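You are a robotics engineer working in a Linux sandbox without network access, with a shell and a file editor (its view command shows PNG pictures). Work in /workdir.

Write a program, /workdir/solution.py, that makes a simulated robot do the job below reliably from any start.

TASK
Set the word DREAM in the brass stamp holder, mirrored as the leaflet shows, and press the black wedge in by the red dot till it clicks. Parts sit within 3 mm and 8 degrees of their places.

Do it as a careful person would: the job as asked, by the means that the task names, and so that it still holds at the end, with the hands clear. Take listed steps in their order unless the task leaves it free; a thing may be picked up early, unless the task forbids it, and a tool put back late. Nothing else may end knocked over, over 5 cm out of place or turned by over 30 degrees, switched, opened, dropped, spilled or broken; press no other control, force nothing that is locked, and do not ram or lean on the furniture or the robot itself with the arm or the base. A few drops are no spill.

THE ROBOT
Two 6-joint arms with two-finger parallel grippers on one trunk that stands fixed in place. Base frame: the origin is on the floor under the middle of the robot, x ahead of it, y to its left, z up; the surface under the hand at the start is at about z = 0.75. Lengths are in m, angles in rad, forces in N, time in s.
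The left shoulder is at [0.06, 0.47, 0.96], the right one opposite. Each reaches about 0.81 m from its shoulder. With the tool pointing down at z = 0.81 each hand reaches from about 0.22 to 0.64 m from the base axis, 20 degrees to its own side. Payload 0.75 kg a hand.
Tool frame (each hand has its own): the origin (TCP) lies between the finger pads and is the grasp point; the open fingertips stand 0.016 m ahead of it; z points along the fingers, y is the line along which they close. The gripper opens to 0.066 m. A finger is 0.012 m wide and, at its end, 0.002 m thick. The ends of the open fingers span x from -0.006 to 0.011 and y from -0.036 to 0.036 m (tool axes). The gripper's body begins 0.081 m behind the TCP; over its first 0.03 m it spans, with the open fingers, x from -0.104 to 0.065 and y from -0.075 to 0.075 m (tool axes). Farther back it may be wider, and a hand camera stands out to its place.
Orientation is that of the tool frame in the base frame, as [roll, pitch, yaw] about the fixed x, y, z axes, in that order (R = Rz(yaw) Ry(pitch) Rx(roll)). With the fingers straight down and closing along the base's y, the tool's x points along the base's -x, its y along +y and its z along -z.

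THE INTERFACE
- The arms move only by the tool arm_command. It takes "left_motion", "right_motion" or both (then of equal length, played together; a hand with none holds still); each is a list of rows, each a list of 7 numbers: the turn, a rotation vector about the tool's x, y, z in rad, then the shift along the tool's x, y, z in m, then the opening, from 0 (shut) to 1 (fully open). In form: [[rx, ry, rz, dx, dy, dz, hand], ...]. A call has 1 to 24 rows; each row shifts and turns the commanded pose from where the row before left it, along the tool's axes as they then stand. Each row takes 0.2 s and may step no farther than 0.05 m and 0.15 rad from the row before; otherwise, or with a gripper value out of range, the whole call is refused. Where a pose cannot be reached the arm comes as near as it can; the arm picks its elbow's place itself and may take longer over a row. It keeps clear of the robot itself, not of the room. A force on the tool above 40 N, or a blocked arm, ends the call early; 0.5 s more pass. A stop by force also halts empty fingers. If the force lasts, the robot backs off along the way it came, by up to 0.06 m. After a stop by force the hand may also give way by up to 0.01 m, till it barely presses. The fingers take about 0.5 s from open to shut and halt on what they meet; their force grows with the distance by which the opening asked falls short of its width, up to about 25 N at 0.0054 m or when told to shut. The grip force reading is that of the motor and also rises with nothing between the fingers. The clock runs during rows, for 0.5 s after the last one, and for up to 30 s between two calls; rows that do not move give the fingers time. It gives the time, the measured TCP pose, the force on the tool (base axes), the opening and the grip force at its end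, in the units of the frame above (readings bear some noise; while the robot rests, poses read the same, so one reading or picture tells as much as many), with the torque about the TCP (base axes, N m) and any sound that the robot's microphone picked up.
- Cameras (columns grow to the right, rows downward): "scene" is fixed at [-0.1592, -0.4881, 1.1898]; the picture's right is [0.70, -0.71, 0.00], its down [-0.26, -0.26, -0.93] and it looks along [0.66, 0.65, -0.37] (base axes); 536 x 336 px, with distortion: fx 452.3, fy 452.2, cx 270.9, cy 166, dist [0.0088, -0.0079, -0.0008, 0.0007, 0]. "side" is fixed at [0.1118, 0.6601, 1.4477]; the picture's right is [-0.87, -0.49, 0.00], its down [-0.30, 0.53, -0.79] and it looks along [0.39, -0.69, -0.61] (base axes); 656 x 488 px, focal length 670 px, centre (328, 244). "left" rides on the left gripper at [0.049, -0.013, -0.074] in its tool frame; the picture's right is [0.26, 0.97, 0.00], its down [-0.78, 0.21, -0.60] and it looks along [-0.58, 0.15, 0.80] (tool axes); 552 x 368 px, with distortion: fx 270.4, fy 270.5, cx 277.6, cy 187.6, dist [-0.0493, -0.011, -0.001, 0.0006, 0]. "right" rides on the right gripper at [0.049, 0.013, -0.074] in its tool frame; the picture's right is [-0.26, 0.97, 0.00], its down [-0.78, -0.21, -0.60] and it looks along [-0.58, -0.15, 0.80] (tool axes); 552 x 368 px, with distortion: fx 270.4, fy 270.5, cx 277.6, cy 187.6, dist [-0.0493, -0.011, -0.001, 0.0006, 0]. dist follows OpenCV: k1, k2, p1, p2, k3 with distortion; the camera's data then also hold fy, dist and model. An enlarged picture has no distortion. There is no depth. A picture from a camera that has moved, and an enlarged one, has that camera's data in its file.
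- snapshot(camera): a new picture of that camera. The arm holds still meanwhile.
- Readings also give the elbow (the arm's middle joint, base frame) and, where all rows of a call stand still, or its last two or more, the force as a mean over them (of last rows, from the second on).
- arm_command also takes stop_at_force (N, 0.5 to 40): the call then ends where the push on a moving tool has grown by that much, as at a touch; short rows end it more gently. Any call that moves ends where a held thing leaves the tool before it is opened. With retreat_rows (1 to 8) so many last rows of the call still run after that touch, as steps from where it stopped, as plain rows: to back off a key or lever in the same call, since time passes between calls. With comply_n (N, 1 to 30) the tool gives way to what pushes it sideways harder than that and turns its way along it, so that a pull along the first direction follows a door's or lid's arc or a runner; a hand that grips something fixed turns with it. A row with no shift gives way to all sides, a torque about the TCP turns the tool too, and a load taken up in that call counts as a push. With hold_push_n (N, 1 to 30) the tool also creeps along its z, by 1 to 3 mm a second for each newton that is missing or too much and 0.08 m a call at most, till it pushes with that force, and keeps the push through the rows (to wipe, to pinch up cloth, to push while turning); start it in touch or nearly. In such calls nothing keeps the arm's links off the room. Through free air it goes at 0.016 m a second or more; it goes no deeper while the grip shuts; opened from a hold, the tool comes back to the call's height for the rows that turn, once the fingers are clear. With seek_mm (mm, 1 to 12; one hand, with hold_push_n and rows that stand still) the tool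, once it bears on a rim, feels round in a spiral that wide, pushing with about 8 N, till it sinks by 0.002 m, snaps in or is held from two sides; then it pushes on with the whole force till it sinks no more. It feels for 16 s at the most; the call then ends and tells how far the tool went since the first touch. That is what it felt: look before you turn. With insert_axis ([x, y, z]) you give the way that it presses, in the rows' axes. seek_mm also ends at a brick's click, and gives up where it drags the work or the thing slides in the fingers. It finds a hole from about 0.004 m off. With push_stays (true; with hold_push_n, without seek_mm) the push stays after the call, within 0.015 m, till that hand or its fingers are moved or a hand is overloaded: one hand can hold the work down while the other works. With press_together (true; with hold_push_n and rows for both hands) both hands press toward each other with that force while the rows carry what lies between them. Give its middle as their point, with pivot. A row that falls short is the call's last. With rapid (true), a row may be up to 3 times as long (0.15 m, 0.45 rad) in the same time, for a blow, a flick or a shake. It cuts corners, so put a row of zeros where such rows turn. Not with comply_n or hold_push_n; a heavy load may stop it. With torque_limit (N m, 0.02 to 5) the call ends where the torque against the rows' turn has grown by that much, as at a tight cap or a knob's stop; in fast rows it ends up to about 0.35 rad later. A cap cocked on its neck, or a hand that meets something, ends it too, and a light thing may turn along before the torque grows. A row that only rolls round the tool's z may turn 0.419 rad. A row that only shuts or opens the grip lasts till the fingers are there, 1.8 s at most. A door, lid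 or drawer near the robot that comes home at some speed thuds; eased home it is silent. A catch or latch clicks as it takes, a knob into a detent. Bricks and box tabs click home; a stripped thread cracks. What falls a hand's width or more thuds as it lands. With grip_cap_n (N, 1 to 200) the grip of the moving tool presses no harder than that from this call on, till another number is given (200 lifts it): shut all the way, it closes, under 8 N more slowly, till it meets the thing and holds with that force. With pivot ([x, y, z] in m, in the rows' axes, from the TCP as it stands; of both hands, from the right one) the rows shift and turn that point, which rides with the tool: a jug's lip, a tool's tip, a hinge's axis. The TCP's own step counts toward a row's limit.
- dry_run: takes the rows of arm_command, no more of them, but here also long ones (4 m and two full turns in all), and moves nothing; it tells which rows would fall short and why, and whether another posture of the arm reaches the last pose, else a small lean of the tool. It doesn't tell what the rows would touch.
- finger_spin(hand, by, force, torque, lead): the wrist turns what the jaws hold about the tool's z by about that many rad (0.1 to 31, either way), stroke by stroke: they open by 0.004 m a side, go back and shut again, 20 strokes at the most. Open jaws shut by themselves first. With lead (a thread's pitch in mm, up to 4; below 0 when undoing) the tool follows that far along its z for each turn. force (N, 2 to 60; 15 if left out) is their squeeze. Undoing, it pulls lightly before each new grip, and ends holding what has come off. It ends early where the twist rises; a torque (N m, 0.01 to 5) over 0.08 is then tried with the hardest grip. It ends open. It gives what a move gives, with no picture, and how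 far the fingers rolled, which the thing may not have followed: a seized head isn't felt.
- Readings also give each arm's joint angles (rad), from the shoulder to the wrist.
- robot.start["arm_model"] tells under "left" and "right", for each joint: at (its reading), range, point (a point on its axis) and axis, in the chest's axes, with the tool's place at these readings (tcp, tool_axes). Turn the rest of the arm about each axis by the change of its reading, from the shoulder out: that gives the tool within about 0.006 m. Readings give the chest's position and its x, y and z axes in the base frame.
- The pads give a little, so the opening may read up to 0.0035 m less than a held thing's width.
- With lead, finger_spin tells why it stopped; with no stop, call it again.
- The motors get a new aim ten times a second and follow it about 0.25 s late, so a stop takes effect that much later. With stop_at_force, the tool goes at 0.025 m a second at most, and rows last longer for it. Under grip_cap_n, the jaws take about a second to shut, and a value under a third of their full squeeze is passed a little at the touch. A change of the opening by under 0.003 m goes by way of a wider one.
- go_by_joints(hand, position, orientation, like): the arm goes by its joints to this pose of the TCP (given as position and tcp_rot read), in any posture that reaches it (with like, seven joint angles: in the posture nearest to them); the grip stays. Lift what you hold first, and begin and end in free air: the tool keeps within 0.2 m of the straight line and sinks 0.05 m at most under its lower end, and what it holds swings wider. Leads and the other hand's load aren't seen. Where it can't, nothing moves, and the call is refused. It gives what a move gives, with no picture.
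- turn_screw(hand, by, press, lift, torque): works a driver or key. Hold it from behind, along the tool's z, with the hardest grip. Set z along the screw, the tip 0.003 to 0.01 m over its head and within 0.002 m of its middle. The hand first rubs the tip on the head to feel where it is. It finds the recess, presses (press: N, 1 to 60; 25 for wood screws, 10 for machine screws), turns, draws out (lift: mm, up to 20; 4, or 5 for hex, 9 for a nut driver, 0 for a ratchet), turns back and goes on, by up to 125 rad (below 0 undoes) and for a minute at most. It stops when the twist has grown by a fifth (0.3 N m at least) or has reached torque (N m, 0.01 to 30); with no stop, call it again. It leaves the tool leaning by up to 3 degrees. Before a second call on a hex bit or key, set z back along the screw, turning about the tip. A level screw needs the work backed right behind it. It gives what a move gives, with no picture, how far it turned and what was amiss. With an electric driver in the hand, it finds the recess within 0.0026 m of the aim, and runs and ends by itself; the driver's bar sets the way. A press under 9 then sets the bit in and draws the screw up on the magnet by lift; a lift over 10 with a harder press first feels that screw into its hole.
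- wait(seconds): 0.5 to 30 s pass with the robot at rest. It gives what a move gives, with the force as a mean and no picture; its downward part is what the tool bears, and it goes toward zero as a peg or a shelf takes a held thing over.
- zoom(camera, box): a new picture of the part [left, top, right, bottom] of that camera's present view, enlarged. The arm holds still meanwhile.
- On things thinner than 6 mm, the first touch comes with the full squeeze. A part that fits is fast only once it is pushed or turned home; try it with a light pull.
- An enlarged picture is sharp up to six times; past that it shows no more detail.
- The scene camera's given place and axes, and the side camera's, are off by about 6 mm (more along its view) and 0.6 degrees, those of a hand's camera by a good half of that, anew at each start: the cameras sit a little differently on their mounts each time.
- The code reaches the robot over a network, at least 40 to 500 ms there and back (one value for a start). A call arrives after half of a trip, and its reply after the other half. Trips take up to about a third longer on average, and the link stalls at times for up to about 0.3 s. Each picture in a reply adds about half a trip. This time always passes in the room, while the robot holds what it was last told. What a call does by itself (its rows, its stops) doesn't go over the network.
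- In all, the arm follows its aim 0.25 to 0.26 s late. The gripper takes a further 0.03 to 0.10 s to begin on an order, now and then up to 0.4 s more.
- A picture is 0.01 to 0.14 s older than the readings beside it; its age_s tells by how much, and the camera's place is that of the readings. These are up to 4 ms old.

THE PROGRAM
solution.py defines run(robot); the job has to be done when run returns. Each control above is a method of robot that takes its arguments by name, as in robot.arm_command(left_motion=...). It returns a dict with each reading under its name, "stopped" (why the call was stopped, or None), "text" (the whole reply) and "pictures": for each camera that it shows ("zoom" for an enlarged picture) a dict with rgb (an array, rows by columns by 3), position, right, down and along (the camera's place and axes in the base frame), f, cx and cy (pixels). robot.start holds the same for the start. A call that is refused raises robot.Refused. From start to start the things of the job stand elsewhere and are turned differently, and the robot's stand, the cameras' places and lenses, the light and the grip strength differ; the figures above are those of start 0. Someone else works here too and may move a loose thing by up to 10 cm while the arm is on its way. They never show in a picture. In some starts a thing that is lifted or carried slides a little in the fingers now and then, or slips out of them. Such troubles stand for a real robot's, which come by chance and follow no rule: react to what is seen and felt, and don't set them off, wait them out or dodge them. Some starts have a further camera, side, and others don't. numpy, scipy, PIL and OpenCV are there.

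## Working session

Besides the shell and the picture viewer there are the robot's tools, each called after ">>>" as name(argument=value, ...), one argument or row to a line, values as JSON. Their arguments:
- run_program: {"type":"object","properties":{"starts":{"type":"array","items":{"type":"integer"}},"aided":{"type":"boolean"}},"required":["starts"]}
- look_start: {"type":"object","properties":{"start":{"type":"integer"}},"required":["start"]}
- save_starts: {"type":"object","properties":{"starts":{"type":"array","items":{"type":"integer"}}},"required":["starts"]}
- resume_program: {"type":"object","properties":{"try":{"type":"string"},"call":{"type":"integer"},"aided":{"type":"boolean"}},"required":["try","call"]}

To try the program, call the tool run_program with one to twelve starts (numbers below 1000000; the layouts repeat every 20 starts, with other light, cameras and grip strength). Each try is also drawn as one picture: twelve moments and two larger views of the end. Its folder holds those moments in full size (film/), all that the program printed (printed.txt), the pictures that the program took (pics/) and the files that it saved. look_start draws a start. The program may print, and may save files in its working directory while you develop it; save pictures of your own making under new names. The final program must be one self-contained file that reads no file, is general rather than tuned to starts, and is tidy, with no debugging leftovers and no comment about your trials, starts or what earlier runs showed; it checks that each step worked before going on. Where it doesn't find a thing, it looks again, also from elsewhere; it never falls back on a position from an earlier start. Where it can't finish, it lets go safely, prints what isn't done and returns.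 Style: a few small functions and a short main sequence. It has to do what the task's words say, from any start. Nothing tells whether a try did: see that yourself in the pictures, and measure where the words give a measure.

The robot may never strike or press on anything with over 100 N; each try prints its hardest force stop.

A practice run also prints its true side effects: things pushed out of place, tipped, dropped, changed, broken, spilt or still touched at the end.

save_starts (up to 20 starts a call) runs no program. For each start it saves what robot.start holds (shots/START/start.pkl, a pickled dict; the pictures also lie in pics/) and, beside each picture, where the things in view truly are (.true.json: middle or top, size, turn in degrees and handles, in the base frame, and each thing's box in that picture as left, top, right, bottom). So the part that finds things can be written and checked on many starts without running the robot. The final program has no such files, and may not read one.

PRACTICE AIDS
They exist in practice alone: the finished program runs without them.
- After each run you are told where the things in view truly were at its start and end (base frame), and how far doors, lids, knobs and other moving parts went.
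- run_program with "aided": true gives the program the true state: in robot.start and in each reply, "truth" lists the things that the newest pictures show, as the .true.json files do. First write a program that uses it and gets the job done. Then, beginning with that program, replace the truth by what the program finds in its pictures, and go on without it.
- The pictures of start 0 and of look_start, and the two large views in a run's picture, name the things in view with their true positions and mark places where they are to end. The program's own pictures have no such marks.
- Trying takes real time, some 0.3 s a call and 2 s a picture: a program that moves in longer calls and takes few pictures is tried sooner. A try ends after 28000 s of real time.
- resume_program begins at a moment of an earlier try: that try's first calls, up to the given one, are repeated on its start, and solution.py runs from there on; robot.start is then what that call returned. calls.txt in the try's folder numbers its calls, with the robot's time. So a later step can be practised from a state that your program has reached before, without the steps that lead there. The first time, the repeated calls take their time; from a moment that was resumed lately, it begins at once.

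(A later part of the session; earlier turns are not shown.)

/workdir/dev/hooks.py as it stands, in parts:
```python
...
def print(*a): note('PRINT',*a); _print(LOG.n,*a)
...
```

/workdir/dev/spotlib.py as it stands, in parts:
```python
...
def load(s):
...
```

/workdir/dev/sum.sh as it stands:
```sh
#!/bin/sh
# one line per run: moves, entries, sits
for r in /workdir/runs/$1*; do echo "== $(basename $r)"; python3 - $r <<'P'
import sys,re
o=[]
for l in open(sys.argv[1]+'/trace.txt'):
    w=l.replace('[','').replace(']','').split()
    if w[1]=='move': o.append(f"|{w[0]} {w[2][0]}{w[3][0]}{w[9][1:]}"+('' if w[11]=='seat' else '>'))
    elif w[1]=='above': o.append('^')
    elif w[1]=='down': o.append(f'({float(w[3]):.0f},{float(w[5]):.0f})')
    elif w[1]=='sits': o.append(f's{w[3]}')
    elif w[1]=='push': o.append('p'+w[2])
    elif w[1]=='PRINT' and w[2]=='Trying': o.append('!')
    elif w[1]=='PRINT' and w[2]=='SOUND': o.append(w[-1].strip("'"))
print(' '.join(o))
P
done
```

>>> run_program(
  starts=[20,21,22,24,27,28,29],
)

```text
start 20: the program ran to its end; ended at 522 s after 291 calls; force stops 0; side effects: none; picture: runs/017_start20/film.png
truly, at the start (base frame, m): pink letter block middle [0.344, 0.025, 0.765], turned -82.0 degrees; yellow letter block middle [0.545, 0.279, 0.765], turned 24.0 degrees; green letter block middle [0.363, 0.096, 0.765], turned -74.0 degrees; blue letter block middle [0.349, -0.106, 0.765], turned -71.0 degrees; purple letter block middle [0.484, -0.105, 0.773], turned -45.0 degrees; locking wedge middle [0.415, -0.032, 0.771], turned -61.0 degrees; red letter block middle [0.545, -0.195, 0.773], turned -90.0 degrees; brass stamp holder middle [0.505, -0.01, 0.77], turned -90.0 degrees; lettering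 board middle [0.505, -0.01, 0.757], turned -90.0 degrees; orange letter block middle [0.46, 0.115, 0.773], turned -90.0 degrees; teal letter block middle [0.545, 0.175, 0.773], turned 90.0 degrees; stamp leaflet middle [0.753, 0.039, 0.883], turned -87.0 degrees
truly, at the end (base frame, m): pink letter block middle [0.504, -0.048, 0.785], turned -90.0 degrees; yellow letter block middle [0.504, -0.032, 0.785], turned -90.0 degrees; green letter block middle [0.504, -0.016, 0.785], turned -90.0 degrees; blue letter block middle [0.504, 0.0, 0.785], turned -90.0 degrees; purple letter block middle [0.504, 0.016, 0.785], turned -90.0 degrees; locking wedge middle [0.504, 0.032, 0.784], turned -90.0 degrees; red letter block middle [0.545, -0.194, 0.773], turned -90.0 degrees; orange letter block middle [0.459, 0.116, 0.773], turned -90.0 degrees; teal letter block middle [0.544, 0.176, 0.773], turned 90.0 degrees
243 SOUND ['heard: snap']
245 SOUND ['heard: pop']
245 Trying again: the wedge came loose again
287 SOUND ['heard: snap']
291 calls 291 cpu 58

start 21: the program ran to its end; ended at 1690 s after 821 calls; force stops 0; side effects: none; picture: runs/017_start21/film.png
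truly, at the start (base frame, m): pink letter block middle [0.452, -0.026, 0.773], turned 125.0 degrees; yellow letter block middle [0.562, 0.154, 0.765], turned -168.0 degrees; green letter block middle [0.437, -0.276, 0.773], turned -156.0 degrees; blue letter block middle [0.44, -0.134, 0.773], turned -35.0 degrees; purple letter block middle [0.539, 0.01, 0.773], turned -175.0 degrees; locking wedge middle [0.327, -0.206, 0.763], turned -148.0 degrees; orange letter block middle [0.46, 0.015, 0.773], turned -90.0 degrees; teal letter block middle [0.545, 0.075, 0.773], turned 90.0 degrees; brass stamp holder middle [0.505, -0.11, 0.77], turned -90.0 degrees; red letter block middle [0.545, -0.295, 0.773], turned -90.0 degrees; lettering board middle [0.505, -0.11, 0.757], turned -90.0 degrees; stamp leaflet middle [0.74, -0.174, 0.883], turned -85.0 degrees
truly, at the end (base frame, m): pink letter block middle [0.505, -0.148, 0.785], turned -89.0 degrees; yellow letter block middle [0.505, -0.132, 0.785], turned -89.0 degrees; green letter block middle [0.505, -0.116, 0.785], turned -90.0 degrees; blue letter block middle [0.504, -0.1, 0.785], turned -90.0 degrees; purple letter block middle [0.505, -0.083, 0.785], turned -89.0 degrees; locking wedge middle [0.504, -0.068, 0.783], turned 91.0 degrees; red letter block middle [0.545, -0.295, 0.773], turned -90.0 degrees; slotted stand middle [0.505, 0.63, 0.76], turned -90.0 degrees; brass stamp holder middle [0.505, -0.109, 0.77], turned -89.0 degrees; lettering board middle [0.505, -0.11, 0.757], turned -90.0 degrees
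194 Trying again: stopped in row 1 (right hand): the held thing left the tool; the commanded pose is now the measured one
267 Trying again: stopped in row 2 (right hand): the held thing left the tool; the commanded pose is now the measured one
398 SOUND ['heard: snap']
400 SOUND ['heard: pop']
400 Trying again: the wedge came loose again
405 Trying again: wedge is no longer where it was
504 Trying again: wedge is nowhere in sight
536 Trying again: the holder is not in sight
633 Trying again: wedge is nowhere in sight
733 Trying again: wedge is nowhere in sight
771 Trying again: the holder is not in sight
817 Trying again: wedge is no longer where it was
817 Not done: wedge (wedge would not go into its place)
821 calls 821 cpu 293

start 22: the program ran to its end; ended at 787 s after 426 calls; force stops 0; side effects: none; picture: runs/017_start22/film.png
truly, at the start (base frame, m): pink letter block middle [0.559, 0.086, 0.773], turned 36.0 degrees; yellow letter block middle [0.5, 0.168, 0.773], turned -90.0 degrees; green letter block middle [0.468, -0.344, 0.765], turned 13.0 degrees; blue letter block middle [0.316, 0.206, 0.765], turned 6.0 degrees; purple letter block middle [0.418, 0.085, 0.773], turned 130.0 degrees; locking wedge middle [0.41, 0.025, 0.771], turned -23.0 degrees; red letter block middle [0.545, -0.245, 0.773], turned -90.0 degrees; orange letter block middle [0.46, 0.065, 0.773], turned -90.0 degrees; brass stamp holder middle [0.505, -0.06, 0.77], turned -90.0 degrees; lettering board middle [0.505, -0.06, 0.757], turned -90.0 degrees; teal letter block middle [0.545, 0.125, 0.773], turned 90.0 degrees; stamp leaflet middle [0.771, -0.164, 0.883], turned -83.0 degrees
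truly, at the end (base frame, m): pink letter block middle [0.504, -0.098, 0.785], turned -90.0 degrees; yellow letter block middle [0.504, -0.082, 0.785], turned -90.0 degrees; green letter block middle [0.505, -0.066, 0.785], turned -90.0 degrees; blue letter block middle [0.505, -0.05, 0.785], turned -90.0 degrees; purple letter block middle [0.504, -0.034, 0.785], turned -90.0 degrees; locking wedge middle [0.504, -0.018, 0.784], turned -90.0 degrees; red letter block middle [0.545, -0.245, 0.773], turned -90.0 degrees; slotted stand middle [0.505, 0.68, 0.76], turned -90.0 degrees; teal letter block middle [0.545, 0.125, 0.773], turned 90.0 degrees; orange letter block middle [0.46, 0.065, 0.773], turned -90.0 degrees
110 Trying again: R lies otherwise than it did
243 Trying again: stopped in row 8 (right hand): the held thing left the tool; the commanded pose is now the measured one
258 Trying again: A lies otherwise than it did
422 SOUND ['heard: snap']
426 calls 426 cpu 121

start 24: the program ran to its end; ended at 617 s after 333 calls; force stops 0; side effects: none; picture: runs/017_start24/film.png
truly, at the start (base frame, m): pink letter block middle [0.354, -0.089, 0.765], turned 165.0 degrees; yellow letter block middle [0.597, 0.171, 0.773], turned -135.0 degrees; green letter block middle [0.369, 0.059, 0.765], turned -153.0 degrees; blue letter block middle [0.418, -0.126, 0.773], turned 37.0 degrees; purple letter block middle [0.523, -0.299, 0.765], turned -82.0 degrees; locking wedge middle [0.438, 0.068, 0.771], turned 124.0 degrees; red letter block middle [0.545, -0.195, 0.773], turned -90.0 degrees; orange letter block middle [0.46, 0.115, 0.773], turned -90.0 degrees; brass stamp holder middle [0.505, -0.01, 0.77], turned -90.0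 degrees; lettering board middle [0.505, -0.01, 0.757], turned -90.0 degrees; teal letter block middle [0.545, 0.175, 0.773], turned 90.0 degrees
truly, at the end (base frame, m): pink letter block middle [0.505, -0.048, 0.785], turned -90.0 degrees; yellow letter block middle [0.505, -0.032, 0.785], turned -90.0 degrees; green letter block middle [0.505, -0.016, 0.785], turned -90.0 degrees; blue letter block middle [0.505, 0.0, 0.785], turned -90.0 degrees; purple letter block middle [0.505, 0.016, 0.785], turned -91.0 degrees; locking wedge middle [0.505, 0.032, 0.784], turned -91.0 degrees; red letter block middle [0.545, -0.195, 0.773], turned -90.0 degrees; orange letter block middle [0.46, 0.115, 0.773], turned -90.0 degrees; teal letter block middle [0.545, 0.175, 0.773], turned 90.0 degrees
261 Trying again: wedge lies otherwise than it did
270 Trying again: wedge lies otherwise than it did
329 SOUND ['heard: snap']
333 calls 333 cpu 101

start 27: the program ran to its end; ended at 531 s after 327 calls; force stops 0; side effects: none; picture: runs/017_start27/film.png
truly, at the start (base frame, m): pink letter block middle [0.437, -0.08, 0.773], turned -94.0 degrees; yellow letter block middle [0.526, -0.198, 0.773], turned -26.0 degrees; green letter block middle [0.601, -0.253, 0.773], turned -48.0 degrees; blue letter block middle [0.39, 0.069, 0.765], turned -134.0 degrees; purple letter block middle [0.538, 0.016, 0.773], turned 65.0 degrees; locking wedge middle [0.329, -0.186, 0.763], turned 66.0 degrees; orange letter block middle [0.46, 0.015, 0.773], turned -90.0 degrees; red letter block middle [0.545, -0.295, 0.773], turned -90.0 degrees; teal letter block middle [0.545, 0.075, 0.773], turned 90.0 degrees; brass stamp holder middle [0.505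, -0.11, 0.77], turned -90.0 degrees; lettering board middle [0.505, -0.11, 0.757], turned -90.0 degrees; stamp leaflet middle [0.778, -0.014, 0.883], turned -81.0 degrees
truly, at the end (base frame, m): pink letter block middle [0.505, -0.148, 0.785], turned -90.0 degrees; yellow letter block middle [0.505, -0.132, 0.785], turned -90.0 degrees; green letter block middle [0.504, -0.116, 0.785], turned -90.0 degrees; blue letter block middle [0.504, -0.1, 0.785], turned -90.0 degrees; purple letter block middle [0.505, -0.084, 0.785], turned -90.0 degrees; locking wedge middle [0.504, -0.069, 0.784], turned -89.0 degrees; red letter block middle [0.545, -0.295, 0.773], turned -90.0 degrees; slotted stand middle [0.505, 0.63, 0.76], turned -90.0 degrees; brass stamp holder middle [0.505, -0.11, 0.77], turned -90.0 degrees; lettering board middle [0.505, -0.11, 0.757], turned -90.0 degrees
59 Trying again: D is not between the fingers
318 SOUND ['heard: snap']
327 calls 327 cpu 85

start 28: the program ran to its end; ended at 730 s after 360 calls; force stops 0; side effects: none; picture: runs/017_start28/film.png
truly, at the start (base frame, m): pink letter block middle [0.429, -0.141, 0.773], turned 150.0 degrees; yellow letter block middle [0.545, -0.11, 0.773], turned 68.0 degrees; green letter block middle [0.5, -0.121, 0.773], turned -3.0 degrees; blue letter block middle [0.434, 0.078, 0.773], turned 141.0 degrees; purple letter block middle [0.443, -0.232, 0.773], turned -25.0 degrees; locking wedge middle [0.342, -0.021, 0.763], turned 5.0 degrees; orange letter block middle [0.46, 0.115, 0.773], turned -90.0 degrees; brass stamp holder middle [0.505, -0.01, 0.77], turned -90.0 degrees; lettering board middle [0.505, -0.01, 0.757], turned -90.0 degrees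; teal letter block middle [0.545, 0.175, 0.773], turned 90.0 degrees; red letter block middle [0.545, -0.195, 0.773], turned -90.0 degrees
truly, at the end (base frame, m): pink letter block middle [0.505, -0.048, 0.785], turned -90.0 degrees; yellow letter block middle [0.504, -0.032, 0.785], turned -90.0 degrees; green letter block middle [0.505, -0.016, 0.785], turned -90.0 degrees; blue letter block middle [0.505, 0.0, 0.785], turned -90.0 degrees; purple letter block middle [0.504, 0.016, 0.785], turned -90.0 degrees; locking wedge middle [0.504, 0.032, 0.784], turned -90.0 degrees; red letter block middle [0.545, -0.195, 0.773], turned -90.0 degrees; orange letter block middle [0.46, 0.115, 0.773], turned -90.0 degrees; teal letter block middle [0.545, 0.175, 0.773], turned 90.0 degrees
53 Trying again: D is not between the fingers
356 SOUND ['heard: snap']
360 calls 360 cpu 90

start 29: the program ran to its end; ended at 602 s after 330 calls; force stops 0; side effects: none; picture: runs/017_start29/film.png
truly, at the start (base frame, m): pink letter block middle [0.632, -0.094, 0.765], turned -14.0 degrees; yellow letter block middle [0.47, -0.125, 0.773], turned -129.0 degrees; green letter block middle [0.497, 0.136, 0.773], turned 161.0 degrees; blue letter block middle [0.387, 0.178, 0.765], turned 89.0 degrees; purple letter block middle [0.598, -0.275, 0.765], turned 71.0 degrees; locking wedge middle [0.333, -0.112, 0.763], turned 74.0 degrees; red letter block middle [0.545, -0.195, 0.773], turned -90.0 degrees; orange letter block middle [0.46, 0.115, 0.773], turned -90.0 degrees; teal letter block middle [0.545, 0.175, 0.773], turned 90.0 degrees; brass stamp holder middle [0.505, -0.01, 0.77], turned -90.0 degrees; lettering board middle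 [0.505, -0.01, 0.757], turned -90.0 degrees
truly, at the end (base frame, m): pink letter block middle [0.505, -0.048, 0.785], turned -90.0 degrees; yellow letter block middle [0.505, -0.032, 0.785], turned -90.0 degrees; green letter block middle [0.505, -0.016, 0.785], turned -90.0 degrees; blue letter block middle [0.505, 0.0, 0.785], turned -89.0 degrees; purple letter block middle [0.504, 0.016, 0.785], turned -89.0 degrees; locking wedge middle [0.504, 0.032, 0.784], turned 90.0 degrees; orange letter block middle [0.46, 0.115, 0.773], turned -90.0 degrees; red letter block middle [0.545, -0.195, 0.773], turned -90.0 degrees; teal letter block middle [0.545, 0.175, 0.773], turned 90.0 degrees
326 SOUND ['heard: snap']
330 calls 330 cpu 89
```

```bash
cd /workdir && dev/sum.sh 017; cat > dev/t39.py <<'E'
import sys,pickle,glob,numpy as np
np.set_printoptions(suppress=True,linewidth=200,precision=1)
for run in sorted(glob.glob('runs/'+sys.argv[1]+'*')):
    L=pickle.load(open(run+'/log.pkl','rb'))['log']
    for i,(c,k,r) in enumerate(L):
        if r.get('heard')=='snap':
            side=[x for x in k if 'motion' in x][0][:-7]; p=np.array(r[side+'_position']); s=''
            for c2,k2,r2 in L[i:i+3]:
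                if side+'_position' in r2: s+=f" | {(np.array(r2[side+'_position'])-p)*1e3} g{r2[side+'_finger_gap']*1e3:.0f} F{np.array(r2[side+'_contact_force']).round()} {r2.get('heard') or ''}"
            print(run[-2:],side[0],i+1,s.replace('| [0. 0. 0.]',''))
E
python3 dev/t39.py 017; grep -h "sits\|identify" runs/017_start21/trace.txt | grep -A6 "sits M" | head -8
```

```text
== 017_start20
|47 Dr20 ^ (0,-11) s0.5 |80 Rl40 ^ (-0,-12) s0.4 |113 Er30 ^ (0,-11) s0.7 |149 Ar35 ^ (0,-11) s0.5 |178 Mr35 ^ (-0,-11) s1.8 |215 wr40 ^ snap (-1,-12) pop ! |247 wl25 ^ (-1,-11) snap p3
== 017_start21
|50 Dr-10> |80 Dr15 ^ (1,-11) s1.1 |114 Rl10> |140 Rr15 ^ (-2,-12) s-3.8 |184 Er0> ! |202 Er0> |220 Er15 ^ (-1,-12) s-0.7 |257 Ar15 ! |275 Ar15 ^ (1,-12) s2.6 |306 Mr45 ^ (-2,-8) ^ (1,-12) s1.4 |358 wr15 ^ snap (-2,-11) pop ! |402 wr15 ! ! ! ! ! ! |811 wr15 !
== 017_start22
|46 Dl-20> |70 Dr15 ^ (-1,-11) s-0.6 |103 Rl0> ! |112 Rl0> |138 Rr15 ^ (-0,-11) s-1. |176 Er20 ^ (1,-11) s1.1 |210 Al0> |230 Ar20 ! |253 Al-40 ! |263 Al40> |285 Ar20 ^ (-2,-11) s-3.1 |319 Ml0> |344 Mr25 ^ (1,-10) s0.9 |382 wl40 ^ (-1,-11) snap p3
== 017_start24
|47 Dr15 ^ (1,-12) s-1.3 |81 Rl-20> |107 Rr20 ^ (0,-12) s-0. |148 El35 ^ (1,-10) s-0.7 |184 Ar20 ^ (1,-11) s1.3 |224 Mr35 ^ (1,-11) s1.3 |254 wl-0> ! |263 wr40> ! |272 wl-0> |295 wl25 ^ (-0,-10) snap p3
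== 017_start27
|50 Dr15 ! |67 Dr15 ^ (-1,-13) s-2.7 |100 Rr15 ^ (-0,-13) s0.4 |131 Er-10> |156 Er15 ^ (1,-12) s0.7 |186 Ar30 ^ (-2,-10) s-1.6 |223 Ml-30> |247 Mr15 ^ (1,-11) s0.6 |287 wr15 ^ snap (-2,-9)
== 017_start28
|47 Dr20 ! |61 Dr20 ^ (-0,-12) s0.2 |98 Rr-20> |117 Rr25 ^ (-2,-10) s-2.4 |154 Er-0> |178 Er30 ^ (-0,-12) s1.3 |214 Al0> |242 Ar30 ^ (-0,-11) s0.5 |278 Mr35 ^ (1,-11) s1.1 |311 wl15 ^ snap (-0,-13)
== 017_start29
|48 Dr40> |73 Dr20 ^ (-0,-12) s0.4 |106 Rr25 ^ (0,-12) s0.2 |138 El-0> |167 Er30 ^ (0,-11) s1.1 |201 Al30 ^ (1,-11) s1.7 |234 Mr10> |264 Ml30 ^ (0,-12) s1.8 |294 wl30 ^ (-0,-10) snap p3
20 r 243   g27 F[-3. -6.  3.] snap | [-5.6  3.9 -2.5] g39 F[-3. -5.  1.]  | [ -2.6 -13.7  57.9] g39 F[ 5.  5. -2.] pop
20 l 287   g27 F[ 1. -6.  2.] snap | [ 0.5  0.4 -0.8] g39 F[ 1. -2.  0.]  | [ 2.4 11.9 64.8] g39 F[ 6. -4.  0.] 
21 r 398   g27 F[-2. -6.  6.] snap | [-6.2 10.  -1.4] g39 F[ 2. -0.  2.]  | [-8.  -3.  57.5] g39 F[ 1.  1. -1.] pop
22 l 422   g27 F[-2. -4.  7.] snap | [ 0.1  0.2 -0.2] g39 F[ 1. -1. -0.]  | [-0.5 19.5 57.6] g39 F[ 4. -3. -2.] 
24 l 329   g27 F[ 0. -6.  3.] snap | [10.9 19.1 -7.9] g39 F[ 1. -2.  2.]  | [11.5 30.3 58.4] g39 F[ 5. -3. -1.] 
27 r 318   g27 F[ 1. -2.  4.] snap | [0.  0.1 0. ] g27 F[-2. -3.  4.]  | [0.1 0.1 0. ] g27 F[ 0. -4.  3.] 
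28 l 356   g27 F[ 6. -9.  1.] snap | [-0.1  0.   0. ] g39 F[-2.  3.  1.]  | [ 1.3  6.6 66.5] g39 F[ 3. -3. -2.] 
29 l 326   g27 F[ 0. -7.  6.] snap | [ 0.3  5.7 -3.8] g39 F[-3. -1.  6.]  | [ 3.5 16.2 61.6] g39 F[ 4. -3. -1.] 
358 sits M [ 1.4  0.2  1.8  0.1  0.4 -0.5] q0.75
361 identify wedge 145.8 q0.82 True [ 329.4 -202.2  764.2]
363 identify P -98.5 q0.14 True [ 406.4 -306.   759.1]
404 identify A 28.2 q0.63 True [506.9 -61.1 787.3]
434 identify R 31.0 q0.52 True [501.4 -54.1 782.3]
435 identify A 26.8 q0.49 True [500.7 -70.1 795. ]
436 identify wedge -0.0 q0.00 True [503.3 -71.  775.5]
```

```bash
cd /workdir && wc -l src/*.py && cat src/a_base.py src/c_arm.py
```

```text
  165 src/a_base.py
  160 src/b_vision.py
  191 src/c_arm.py
  112 src/d_scene.py
  190 src/e_survey.py
  109 src/f_plan.py
  248 src/g_steps.py
 1175 total
"""Sets the word DREAM in the brass stamp holder and locks it with the wedge.

Things are found by fitting their edges in the hand cameras' pictures. The same fits tell how far
the arms truly are from their readings. Poses are 4 x 4 matrices in the base frame.
"""
from collections import namedtuple
from contextlib import suppress
from functools import cache
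from itertools import product

import cv2
import numpy as np
from numpy.linalg import inv, norm
from scipy.spatial.transform import Rotation

MM, DEG = 1e-3, np.pi / 180
X, Y, Z = np.eye(3)


class Failed(Exception):
    """A step did not work."""


# ---------------------------------------------------------------- poses

def rot(vector):
    return cv2.Rodrigues(np.array(vector, float))[0]


def pose(R=np.eye(3), p=(0, 0, 0)):
    T = np.eye(4)
    T[:3, :3], T[:3, 3] = R, p
    return T


def apply(T, points):
    return points @ T[:3, :3].T + T[:3, 3]


def twist(A, B):
    """The shift and the turn, in A's axes, that take pose A to pose B."""
    D = inv(A) @ B
    return np.r_[D[:3, 3], Rotation.from_matrix(D[:3, :3]).as_rotvec()]


def moved(T, step):
    return T @ pose(rot(step[3:]), step[:3])


def raised(T, height):
    return pose(p=height * Z) @ T


def leaning(heading, lean):
    """Fingers down, the camera's side toward the heading, the wrist leaning away from it."""
    return rot(heading * Z) @ rot(np.pi * X) @ rot(lean * Y)


# ---------------------------------------------------------------- shapes
# A shape is a set of six-sided solids, given in mm. An edge shows between solids of different
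# tone and between the faces of one solid; tone 0 is black and shows only its outline.

Shape = namedtuple("Shape", "solids tones")
CUBE = np.array(list(product((-1., 1.), repeat=3)))
EDGES = np.array([(a, b) for a in range(8) for b in range(a) if a ^ b in (1, 2, 4)])
FACES = np.array([(0, 1, 3, 2), (4, 6, 7, 5), (0, 4, 5, 1), (2, 3, 7, 6), (0, 2, 6, 4), (1, 5, 7, 3)])


def taper(low, high):
    """The solid between two level rectangles, each given as (x0, x1, y0, y1, z)."""
    return MM * np.array([(r[i], r[2 + j], r[4]) for i, j, r in product((0, 1), (0, 1), (low, high))])


def box(x, y, z0, z1, at=(0, 0), yaw=0):
    solid = taper(*[(-x / 2, x / 2, -y / 2, y / 2, z) for z in (z0, z1)])
    return solid @ rot(yaw * Z).T + MM * np.r_[at, 0]


def planes(solids):
    """The outward normals of the solids' faces and their distances from the origin."""
    corners = solids[:, FACES]
    middles = corners.mean(2)
    normals = np.cross(corners[:, :, 2] - corners[:, :, 0], corners[:, :, 3] - corners[:, :, 1])
    normals *= np.sign(np.sum(normals * (middles - solids.mean(1)[:, None]), -1))[..., None]
    normals /= norm(normals, axis=-1, keepdims=True)
    return normals, np.sum(normals * middles, -1)


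def clearance(these, those):
    """The distance from these solids to each of those, or somewhat less."""
    def apart(a, b):
        normals, distances = planes(a)
        heights = (normals @ b.reshape(-1, 3).T).reshape(len(a), 6, len(b), 8)
        return (heights.min(3) - distances[..., None]).max(1)
    return np.maximum(apart(these, those), apart(those, these).T).min(0)


def block_shape(*strokes):
    solids = [box(15.4, 19.3, -14.6, 12.5), box(15, 19, 12.5, 14), box(10, .2, 5.5, 6.7, (0, -9.9))]
    for line in map(np.array, strokes):
        for a, b in zip(line, line[1:]):
            solids.append(box(norm(b - a), 1.8, 14, 14.6, (a + b) / 2, np.arctan2(*(b - a)[::-1])))
    return Shape(np.array(solids), np.r_[1, 2, 3, np.zeros(len(solids) - 3)])


def holder_shape():
    """The origin is the middle of the rim; the red dot is at -x. Wooden stops stand around it."""
    solids = [box(111.3, 38.1, -24, -12)]
    for side in (-1, 1):
        solids += [box(111.3, 8.2, -12, 0, (0, side * 14.95)), box(7.7, 21.7, -12, 0, (side * 51.8, 0)),
                   box(80, 10, -24, -18.2, (0, side * 25)), box(10, 23.8, -24, -18.2, (side * 61.6, 0))]
    return Shape(np.array(solids), np.arange(1., 10))


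def finger_shape(gap, cuts=(-70, -34, 16)):
    """Both fingers in the tool frame, for a gap in m, in slices between the cuts."""
    g = gap / MM / 2
    sections = np.array([(-34, 24, g + 6, g + 27, -70), (-18.5, 18, g + 4.3, g + 22, -34), (-2.5, 7.5, g, g + 1.6, 16)])
    sections = np.transpose([np.interp(cuts, sections[:, 4], column) for column in sections.T])
    finger = np.array([taper(low, high) for low, high in zip(sections, sections[1:])])
    return Shape(np.concatenate([finger, finger * (1, -1, 1)]), np.zeros(2 * len(finger)))


@cache
def hand_solids(gap):
    return np.concatenate([finger_shape(gap, (-70, -52, -34, -20, -8, 2, 10, 16)).solids, GRIPPER_BODY])


STEM = [(4.8, 6.5), (4.8, -6.5)]
SHAPES = {
    "D": block_shape(STEM + [(-2.2, -6.5), (-4.2, -3.4), (-4.9, 0), (-4.2, 3.4), (-2.2, 6.5), (4.8, 6.5)]),
    "R": block_shape(STEM, [(4.8, 6.5), (-1.4, 6.5), (-3.5, 4.7), (-4.2, 3.1), (-3.5, 1.5), (-1.4, -.2), (4.8, -.2)],
                     [(.3, -.2), (-4.7, -6.6)]),
    "E": block_shape([(-4.5, 6.5)] + STEM + [(-4.5, -6.5)], [(4.8, 0), (-2.5, 0)]),
    "A": block_shape([(-4.8, -6.5), (0, 6.5), (4.8, -6.5)], [(-3.2, -2.2), (3.2, -2.2)]),
    "M": block_shape([(-4.8, -6.5), (-4.8, 6.6), (0, -1.7), (4.8, 6.6), (4.8, -6.5)]),
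    "P": block_shape(STEM, [(4.8, 6.5), (-2, 6.5), (-4.1, 4.7), (-4.8, 2.8), (-4.1, .9), (-2, -1), (4.8, -1)]),
    "F": block_shape([(-4.5, 6.5)] + STEM, [(4.8, .3), (-2.5, .3)]),
    "K": block_shape(STEM, [(4.8, -.9), (-4.4, 6.6)], [(1.1, 2), (-4.8, -6.5)]),
    "wedge": Shape(np.array([box(11, 28, .3, 12.8), taper((-5.5, 5.5, -14, 14, 12.8), (-4.85, 4.85, -13.35, 13.35, 13.5)),
                             box(10.7, 20, -6.6, .3), taper((-4.4, 4.4, -9.9, 9.9, -13.5), (-5.35, 5.35, -10, 10, -6.6))]),
                   np.ones(4)),
    "holder": holder_shape(),
}
PARTS = [name for name in SHAPES if name != "holder"]
SIZES = {name: MM * np.array((11, 28, 27) if name == "wedge" else (16, 20, 30)) for name in PARTS}
PLAIN_BLOCK = Shape(np.array([box(15.4, 19.3, -14.3, 14.3)]), np.ones(1))
PLAIN_WEDGE = Shape(np.array([box(10.8, 27.7, .3, 13.4), *SHAPES["wedge"].solids[2:]]), np.ones(3))

# Plain solids that stand for things when it comes to bumping into them or hiding others.
OUTLINES = {name: SHAPES[name].solids[:2] for name in PARTS}
OUTLINES["wedge"] = np.array([box(11, 28, .3, 13.5), box(10.7, 20, -13.5, .3)])
OUTLINES["holder"] = np.array([box(112, 39, -24, 0), box(134, 60, -24, -18)])
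OUTLINES["leaflet"] = np.array([taper((-210, 210, -96, 96, 0), (-210, 210, 41, 47, 265))])
ROBOT_STAND = taper((-300, 185, -900, 900, 700), (-300, 185, -900, 900, 835))
GRIPPER_BODY = np.array([box(70, 150, -111, -81), box(90, 90, -230, -111),
                         taper((25, 66, -26, 26, -95), (38, 59, -26, 26, -64)),
                         taper((-125, -30, -30, 30, -150), (-104, -30, -30, 30, -91))])

# The leaflet's steps: each part and the place of its middle along the holder.
STEPS = {"D": 38.4 * MM, "R": 22 * MM, "E": 5.6 * MM, "A": -10.8 * MM, "M": -27.2 * MM, "wedge": -41.2 * MM}
TABLE, BOARD, RIM = .75, .758, .782
RED_DOT = -51.8 * MM * X
SLOT_DEPTH = 12 * MM


# ---------------------------------------------------------------- arms

UPPER_ARM, FOREARM, HAND = .30594, .3, .19974
ELBOW_KINK = np.arctan(.2)
WRIST_REACH = .598
TOOL_AXES = np.array([[0, 0, 1.], [0, 1, 0], [-1, 0, 0]])
FRICTION = np.array([5, 16, 5, 2.5, 3, 3.5]) * 1e-3    # how far each joint trails its aim, in rad
STIFFNESS = np.array([43, 265, 227, 10.4, 37, 10.4])    # of each joint, in N m per rad
FULL_GAP = .066
TIP = MM * np.array([2.5, 0, 16])


class Arm:
    """One arm. Poses are true ones: its joints stand off their readings by self.offsets."""

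    def __init__(self, robot, side):
        self.robot, self.side = robot, side
        self.shoulder = np.array([.06, .47 if side == "left" else -.47, .96])
        self.parking = pose(leaning(np.pi, 0), (.3, .85 * self.shoulder[1], 1))
        self.offsets, self.sag, self.way = np.zeros(6), np.array([0, -.024, -.014, 0, -.002, 0]), np.zeros(6)
        self.gap, self.clicked, self.load = FULL_GAP, False, None    # load: a part's name and its pose in the hand
        self.take_readings(robot.start)
        self.aim = self.q
        self.lens = picture = robot.start["pictures"][side]
        axes = Rotation.from_matrix(np.c_[picture["right"], picture["down"], picture["along"]]).as_matrix()
        self.mount = inv(self.tool()) @ pose(axes, picture["position"])

    def forward(self, q):
        R = rot(q[0] * Z) @ rot((q[1] + ELBOW_KINK - np.pi / 2) * Y)
        elbow = self.shoulder + UPPER_ARM * R[:, 0]
        R = R @ rot((q[2] - ELBOW_KINK) * Y)
        wrist = elbow + FOREARM * R[:, 0]
        R = R @ rot(q[3] * X) @ rot(q[4] * Y) @ rot(q[5] * X)
        return pose(R @ TOOL_AXES, wrist + HAND * R[:, 0])

    def wrist(self, T):
        return T[:3, 3] - HAND * T[:3, 2] - self.shoulder

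    def inverse(self, T):
        """The joint angles for a pose; out of reach, those of the stretched arm."""
        w = self.wrist(T)
        heading = np.arctan2(w[1], w[0])
        bend = np.arccos(np.clip((w @ w - UPPER_ARM ** 2 - FOREARM ** 2) / (2 * UPPER_ARM * FOREARM), -1, .998))
        rise = np.arctan2(w[2], norm(w[:2])) + np.arctan2(FOREARM * np.sin(bend), UPPER_ARM + FOREARM * np.cos(bend))
        M = (rot(heading * Z) @ rot((bend - rise) * Y)).T @ T[:3, :3] @ TOOL_AXES.T
        return np.array([heading, np.pi / 2 - ELBOW_KINK - rise, bend + ELBOW_KINK, np.arctan2(M[1, 0], -M[2, 0]),
                         np.arccos(np.clip(M[0, 0], -1, 1)), np.arctan2(M[0, 1], M[0, 2])])

    def strain(self, T):
        """How near a pose is to the arm's limits: 0 if well within them, infinite if beyond."""
        reach = norm(self.wrist(T))
        if not .25 < reach < WRIST_REACH:
            return np.inf
        _, _, _, roll, pitch, spin = abs(self.inverse(T))
        near = np.array([(reach - .565) / .035, (roll - 1.5) / .5, (.6 - pitch) / .35, (pitch - 1.75) / .3, (spin - 2.5) / .35])
        return near.clip(0) ** 2 @ (5, 1, 1, 1, 1) if near.max() < 1 else np.inf

    def tool(self):
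        return self.forward(self.q + self.offsets)

    def camera(self):
        return self.tool() @ self.mount

    def take_readings(self, reply):
        R = Rotation.from_euler("xyz", reply[self.side + "_tcp_rot"]).as_matrix()
        self.q = self.inverse(pose(R, reply[self.side + "_position"]))
        self.width = reply[self.side + "_finger_gap"]
        heard = str(reply.get("heard"))
        self.clicked = (self.clicked or "snap" in heard or "click" in heard) and "pop" not in heard

    def call(self, control, **arguments):
        try:
            reply = getattr(self.robot, control)(**arguments)
        except self.robot.Refused as reason:
            raise Failed(f"{control} was refused: {reason}") from None
        if control != "zoom":
            self.take_readings(reply)
        if reply["stopped"]:
            self.aim = self.q
            raise Failed(reply["stopped"])
        return reply

    def jump(self, T):
        """Goes to a pose in free air by the robot's own path, after which its aim is known."""
        aim = self.inverse(T) - self.offsets + self.sag
        T, signs = self.forward(aim), (-1, 1, 1, -1, 1, -1) if self.side == "left" else 1
        self.call("go_by_joints", hand=self.side, position=T[:3, 3].tolist(), like=np.insert(aim * signs, 2, 0).tolist(),
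                  orientation=Rotation.from_matrix(T[:3, :3]).as_euler("xyz").tolist())
        self.aim = aim

    def play(self, aims):
        """Sends the motors through these aims, in rows of lawful length, and lets them settle."""
        rows = []
        for aim in aims:
            for count in range(1, 99):
                poses = [self.forward(q) for q in np.linspace(self.aim, aim, count + 1)]
                steps = np.array([twist(a, b) for a, b in zip(poses, poses[1:])])
                if norm(steps[:, :3], axis=1).max() < .04 and norm(steps[:, 3:], axis=1).max() < .14:
                    break
            rows += [[*step[3:], *step[:3], self.gap / FULL_GAP] for step in steps.tolist()]
            self.aim = aim
        rows.append([0.] * 6 + [self.gap / FULL_GAP])
        for first in range(0, len(rows), 24):
            self.call("arm_command", **{self.side + "_motion": rows[first:first + 24]})

    def follow(self, path):
        """Follows true joint angles, aiming ahead of sag and friction."""
        aims, last = [], self.q
        for q in np.array(path) - self.offsets:
            self.way = np.where(abs(q - last) > 1e-3, np.sign(q - last), self.way)
            aims.append(q + self.sag + FRICTION * self.way)
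            last = q
        self.play(aims)
        self.sag += .5 * (q - self.q)

    def move(self, *poses):
        """Moves in straight lines through the poses, to within a few mm."""
        path, start = [], self.tool()
        for T in poses:
            whole = twist(start, T)
            count = int(max(norm(whole[:3]) / .012, norm(whole[3:]) / .1)) + 1
            path += [self.inverse(moved(start, whole * (k + 1) / count)) for k in range(count)]
            start = T
        self.follow(path)

    def jacobian(self, point):
        """How a point of the tool shifts and the tool turns, in the tool's axes, with each joint."""
        q = self.q + self.offsets
        at = lambda q: self.forward(q) @ pose(p=point)
        return np.array([twist(at(q), at(q + 1e-5 * unit)) for unit in np.eye(6)]).T / 1e-5

    def nudge(self, T, point=TIP):
        """A small move that brings a point of the tool to where pose T has it, sparing the big joints."""
        weights = np.r_[1, 1, 1, .04, .04, .04]
        J = self.jacobian(point) * weights[:, None]
        miss = twist(self.tool() @ pose(p=point), T @ pose(p=point)) * weights
        step = np.linalg.solve(J.T @ J + np.diag(np.r_[.1, .04, .08, .004, .004, .004] ** 2), J.T @ miss)
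        way = np.where(abs(step) > .15 * FRICTION, np.sign(step), self.way)
        start, self.way = self.aim + FRICTION * (way - self.way), way
        self.play(np.linspace(start, start + step, int(norm(miss) / (3 * MM)) + 2)[1:])

    def settle(self, T, within, slack, point=TIP):
        """Corrects until a point of the tool is where pose T has it, or within slack above or below."""
        for _ in range(5):
            miss = apply(self.tool(), point) - apply(T, point)
            if norm(miss[:2]) < within and abs(miss[2]) < slack:
                return
            self.nudge(raised(T, miss[2]) if abs(miss[2]) < slack else T, point)

    def push(self, force, point, start):
        """Aims so far beyond an earlier aim that a point of the tool pushes with this force."""
        torques = self.jacobian(point)[:3].T @ (force @ self.tool()[:3, :3])
        self.play([start + torques / STIFFNESS] * 2)

    def relax(self):
        self.way = np.zeros(6)
        self.play([self.q + self.sag])

    def grip(self, gap):
        self.gap = gap
        self.play([self.aim] * 3)

    def fingers(self):
        return apply(self.tool(), finger_shape(self.width).solids)

    def load_solids(self):
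        return apply(self.load[1], OUTLINES[self.load[0]]) if self.load else np.empty((0, 8, 3))

    def zoom(self, point, half):
        """A picture that shows about half a height above and below a point, and more to its sides."""
        lens, local = self.lens, apply(inv(self.camera()), point)
        size = np.array(lens["rgb"].shape[1::-1])
        middle = lens["f"] * local[:2] / local[2] + (lens["cx"], lens["cy"])
        reach = size / 2 * np.clip(2 * lens["f"] * half / local[2] / size[1], 1 / 6, 1)
        middle = np.clip(middle, reach, size - reach)
        reply = self.call("zoom", camera=self.side, box=np.r_[middle - reach, middle + reach].tolist())
        return View(reply["pictures"]["zoom"], self.camera())

    def wide_view(self):
        return self.zoom(apply(self.camera(), Z), 1)

    def find_fingers(self):
        """Corrects the camera's place on the hand by where it sees the open fingertips, if it does."""
        tool, tips = self.tool(), finger_shape(FULL_GAP)
        view = self.zoom(apply(tool, TIP), 36 * MM)
        guesses = [pose(p=depth * MM * view.T[:3, 2]) @ tool for depth in (-9, -3, 3, 9)]
        fit = fit_shape(view, tips, guesses, [], 12 * MM, np.r_[[4 * MM] * 3, [.3 * DEG] * 3])
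        if fit.quality > .4:
            self.mount = inv(fit.T) @ view.T
        return fit.quality > .4
```

```bash
cd /workdir && cat src/g_steps.py
```

```text
# ---------------------------------------------------------------- handling parts

def find_again(bench, name, move):
    """Makes sure from close by that a part lies as it is thought to, and looks at what is round it."""
    arm, expected = move.arm, bench.poses.pop(name)
    found, fit = identify(bench, arm, expected[:3, 3])
    if found != name:
        notice_parts(bench, arm, arm.wide_view())
        raise Failed(f"{name} is no longer where it was")
    alike = name == "wedge" or (move.goal is not None and expected[2, 2] < .9)    # either way round will do
    T = min(fit.T @ np.array(HALF_TURNS[:1 + alike]), key=lambda T: norm(twist(expected, T)[3:]))
    bench.learn(arm, name, T)
    for other in [other for other in PARTS if other in bench.poses and other not in (name, *bench.done)]:
        if norm(bench.poses[other][:3, 3] - T[:3, 3]) < .07:
            fit = bench.look(arm, other, .012, LOOSE)
            if fit.quality > .6:
                bench.learn(arm, other, fit.T)
    notice_parts(bench, arm, arm.wide_view())
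    change = twist(expected, bench.poses[name])
    if norm(change[3:]) > 12 * DEG or norm(change[:3]) > .025:
        raise Failed(f"{name} lies otherwise than it did")


def pick(bench, name, move):
    arm, grip, width = move.arm, move.grip, grip_width(name, move.grip)
    bench.take_turn(arm)
    bench.poses[name], arm.gap = move.start, width + 2 * FINGER_ROOM
    bench.travel(arm, arm.inverse(hovering(move.start @ grip)))
    find_again(bench, name, move)
    arm.gap, T = width + FINGER_ROOM, bench.poses.pop(name)
    arm.move(raised(T @ grip, 18 * MM))
    for height, within, slack in (15, 2, 4), (0, 1.5, 2):
        arm.settle(raised(T @ grip, height * MM), within * MM, slack * MM)
        fit = bench.look(arm, name, .008, in_plane(T, Z), T)
        if fit.quality < FAIR_FIT:
            raise Failed(f"{name} is not between the fingers")
        T = fit.T
    arm.settle(T @ grip, 1.5 * MM, 2 * MM)
    held = inv(arm.tool()) @ T
    note("held", name, twist(inv(grip), held) / MM)
    arm.grip(0)
    if abs(arm.width - width) > 4 * MM:
        raise Failed(f"the fingers missed {name}")
    arm.load = name, held
    arm.move(raised(arm.tool(), 18 * MM), hovering(arm.tool()))


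def holds(arm):
    return arm.load is not None and arm.width > grip_width(arm.load[0], inv(arm.load[1])) - 4 * MM


def see_load(arm):
    """Finds how the part sits between the fingers now, since it may have slid."""
    name, held = arm.load
    if not holds(arm):
        raise Failed(f"{name} slipped out of the fingers")
    axis = np.argmax(abs(held[1, :3]))
    held = pose(rot(np.cross(held[:3, axis], Y) * np.sign(held[1, axis])) @ held[:3, :3], held[:3, 3] * (1, 0, 1))
    view = arm.zoom(apply(arm.tool(), held[:3, 3]), .04)
    for turns in [0], range(-40, 41, 10):
        guesses = [raised(arm.tool() @ pose(rot(turn * DEG * Y) @ held[:3, :3], held[:3, 3]), height * MM)
                   for turn, height in product(turns, (0, -4, 4))]
        fit = fit_shape(view, SHAPES[name], guesses, arm.fingers(), .002 + .001 * len(turns), in_plane(held, Y))
        if fit.quality > .55:
            break
    arm.load = name, inv(arm.tool()) @ fit.T if fit.quality > FAIR_FIT else held
    note("load", name, twist(held, arm.load[1]) / np.repeat([MM, DEG], 3), "q%.2f" % fit.quality)


def let_go(arm):
    """Opens the fingers a little and lifts the hand clear. A clicked wedge is kept pressed till then."""
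    if not arm.clicked:
        arm.relax()
    arm.grip(min(arm.width + FINGER_ROOM, FULL_GAP))
    arm.load = None
    arm.move(raised(arm.tool(), 25 * MM), hovering(arm.tool()))


def set_down(bench, arm, goal):
    """Lowers the held part until the table stops it, and lets go."""
    name = arm.load[0]
    bench.travel(arm, arm.inverse(hovering(goal @ inv(arm.load[1]))))
    see_load(arm)
    tool = goal @ inv(arm.load[1])
    arm.move(raised(tool, 14 * MM))
    for depth in range(-5, 20, 4):
        arm.nudge(raised(tool, -depth * MM))
        if depth > 0 and arm.tool()[2, 3] - tool[2, 3] > (2.5 - depth) * MM:
            break
    T = bench.resting(name, arm.tool() @ arm.load[1])
    let_go(arm)
    bench.poses[name] = T


def recover(bench):
    """Brings the hands back into free air, and sets down what they hold."""
    for arm in bench.arms:
        low = arm.tool()[2, 3] < RIM + .04
        if holds(arm) and not arm.clicked:
            arm.move(raised(arm.tool(), .04 * low))
        elif low or arm.load:
            let_go(arm)
        arm.jump(arm.tool())
        if arm.load:
            set_down(bench, arm, place_for_load(bench, arm))


# ---------------------------------------------------------------- seating parts

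def see_holder(bench, arm, reach, spread):
    fit = bench.look(arm, "holder", reach, spread)
    if fit.quality < FAIR_FIT:
        raise Failed("the holder is not where it was")
    return fit.T


def insert(bench, arm):
    """Lowers the held part into the slot a little off its place, slides it home and pushes it down.

    Lengths are in mm here, and tell where the part's foot is: along from its place, and over the rim.
    """
    name = arm.load[0]
    entry, home = (1, -2.5) if name == "wedge" else (-4, .5)
    tool = lambda along, height: seat(name, holder, along * MM, height * MM) @ inv(arm.load[1])
    foot = lambda: apply(arm.load[1], -SIZES[name][2] / 2 * Z)
    depth = lambda: -apply(inv(holder) @ arm.tool(), foot())[2] / MM
    where = lambda: (apply(inv(holder) @ arm.tool(), foot()) - STEPS[name] * X) / MM    # note
    holder, arm.clicked = bench.poses["holder"], False
    bench.travel(arm, arm.inverse(tool(-9, 45)))
    see_load(arm)
    holder = bench.learn(arm, "holder", see_holder(bench, arm, .012, TIGHT))
    for _ in range(6):
        arm.move(tool(-9, 26))
        arm.settle(tool(-9, 26), 3 * MM, 5 * MM, foot())
        arm.settle(tool(-8, 10), 1.5 * MM, 4 * MM, foot())
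        see_load(arm)
        holder = see_holder(bench, arm, .004, in_plane(holder, Z))
        arm.settle(tool(entry, 3), .6 * MM, 3 * MM, foot())
        note("above", name, where())
        for height in -5, -7:
            arm.nudge(tool(entry, height), foot())
        note("in", name, where())
        if depth() > 3:
            arm.settle(tool(home, -7), 1 * MM, 2.5 * MM, foot())
            note("slid", name, where())
            for _ in range(2):
                if depth() < 10.5:
                    arm.nudge(tool(home, -12), foot())
            note("down", name, where())
        if arm.clicked or depth() > 8 and (name != "wedge" or press(arm, foot())):
            return
        arm.relax()
        arm.move(raised(arm.tool(), 15 * MM))
    raise Failed(f"{name} does not go home")


def press(arm, point):
    """Presses the held wedge down, harder and harder, and tells whether it clicks."""
    start = arm.aim
    for force in 3, 6, 9, 12:
        if not arm.clicked:
            arm.push(-force * Z, point, start)
            note("push", force, arm.tool()[:3, 3] / MM, arm.clicked)
    return arm.clicked


def check_letter(bench, arm, name):
    """Makes sure by a new picture that a letter stands in its place, and the right way round."""
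    T = seat(name, see_holder(bench, arm, .008, TIGHT))
    fit = bench.look(arm, name, .01, TIGHT, T, T @ HALF_TURNS[1])
    off = twist(T, fit.T)
    note("sits", name, off / np.repeat([MM, DEG], 3), "q%.2f" % fit.quality)
    if fit.quality < FAIR_FIT or norm(off[:3]) > 7 * MM or norm(off[3:]) > 10 * DEG:
        if fit.quality > .6:
            bench.learn(arm, name, fit.T)
        raise Failed(f"{name} does not sit right")


# ---------------------------------------------------------------- the job

def bring(bench, name, aside):
    """Takes a part into the holder, or only aside, setting it down on the way as often as needed."""
    for _ in range(4):
        search(bench, name)
        move = plan(bench, name, aside)
        note("move", name, move)
        pick(bench, name, move)
        if move.goal is None:
            break
        set_down(bench, move.arm, move.goal)
        if aside:
            return
    else:
        raise Failed(f"{name} can't be turned the right way")
    insert(bench, move.arm)
    let_go(move.arm)
    if name != "wedge":
        check_letter(bench, move.arm, name)
    bench.poses[name] = seat(name, bench.poses["holder"])
    if name == "wedge" and not move.arm.clicked:
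        raise Failed("the wedge came loose again")
    bench.done.append(name)


def handle(bench, name, aside=False):
    """Brings a part, with new tries if that goes wrong."""
    for failures in range(8):
        try:
            if failures:
                recover(bench)
            if failures in (3, 6):
                look_round(bench)
            return bring(bench, name, aside)
        except Failed as trouble:
            print("Trying again:", trouble)
    raise Failed(f"{name} would not go into its place")


def look_round(bench):
    for arm in bench.left, bench.right:
        calibrate(bench, arm)
    survey(bench, PARTS)


def give_up(bench, trouble):
    print(f"Not done: {', '.join(name for name in STEPS if name not in bench.done) or 'parking the arms'} ({trouble})")
    for _ in range(3):
        with suppress(Failed):
            recover(bench)
            return bench.park(*bench.arms)


def run(robot):
    bench = Bench(robot)
    try:
        for arm in bench.arms:
            arm.jump(arm.parking)
        look_round(bench)
        for name in STEPS:
            if name in bench.poses and will_be_crowded(bench, name):
                handle(bench, name, aside=True)
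        for name in STEPS:
            handle(bench, name)
        bench.park(*bench.arms)
    except Failed as trouble:
        give_up(bench, trouble)
```

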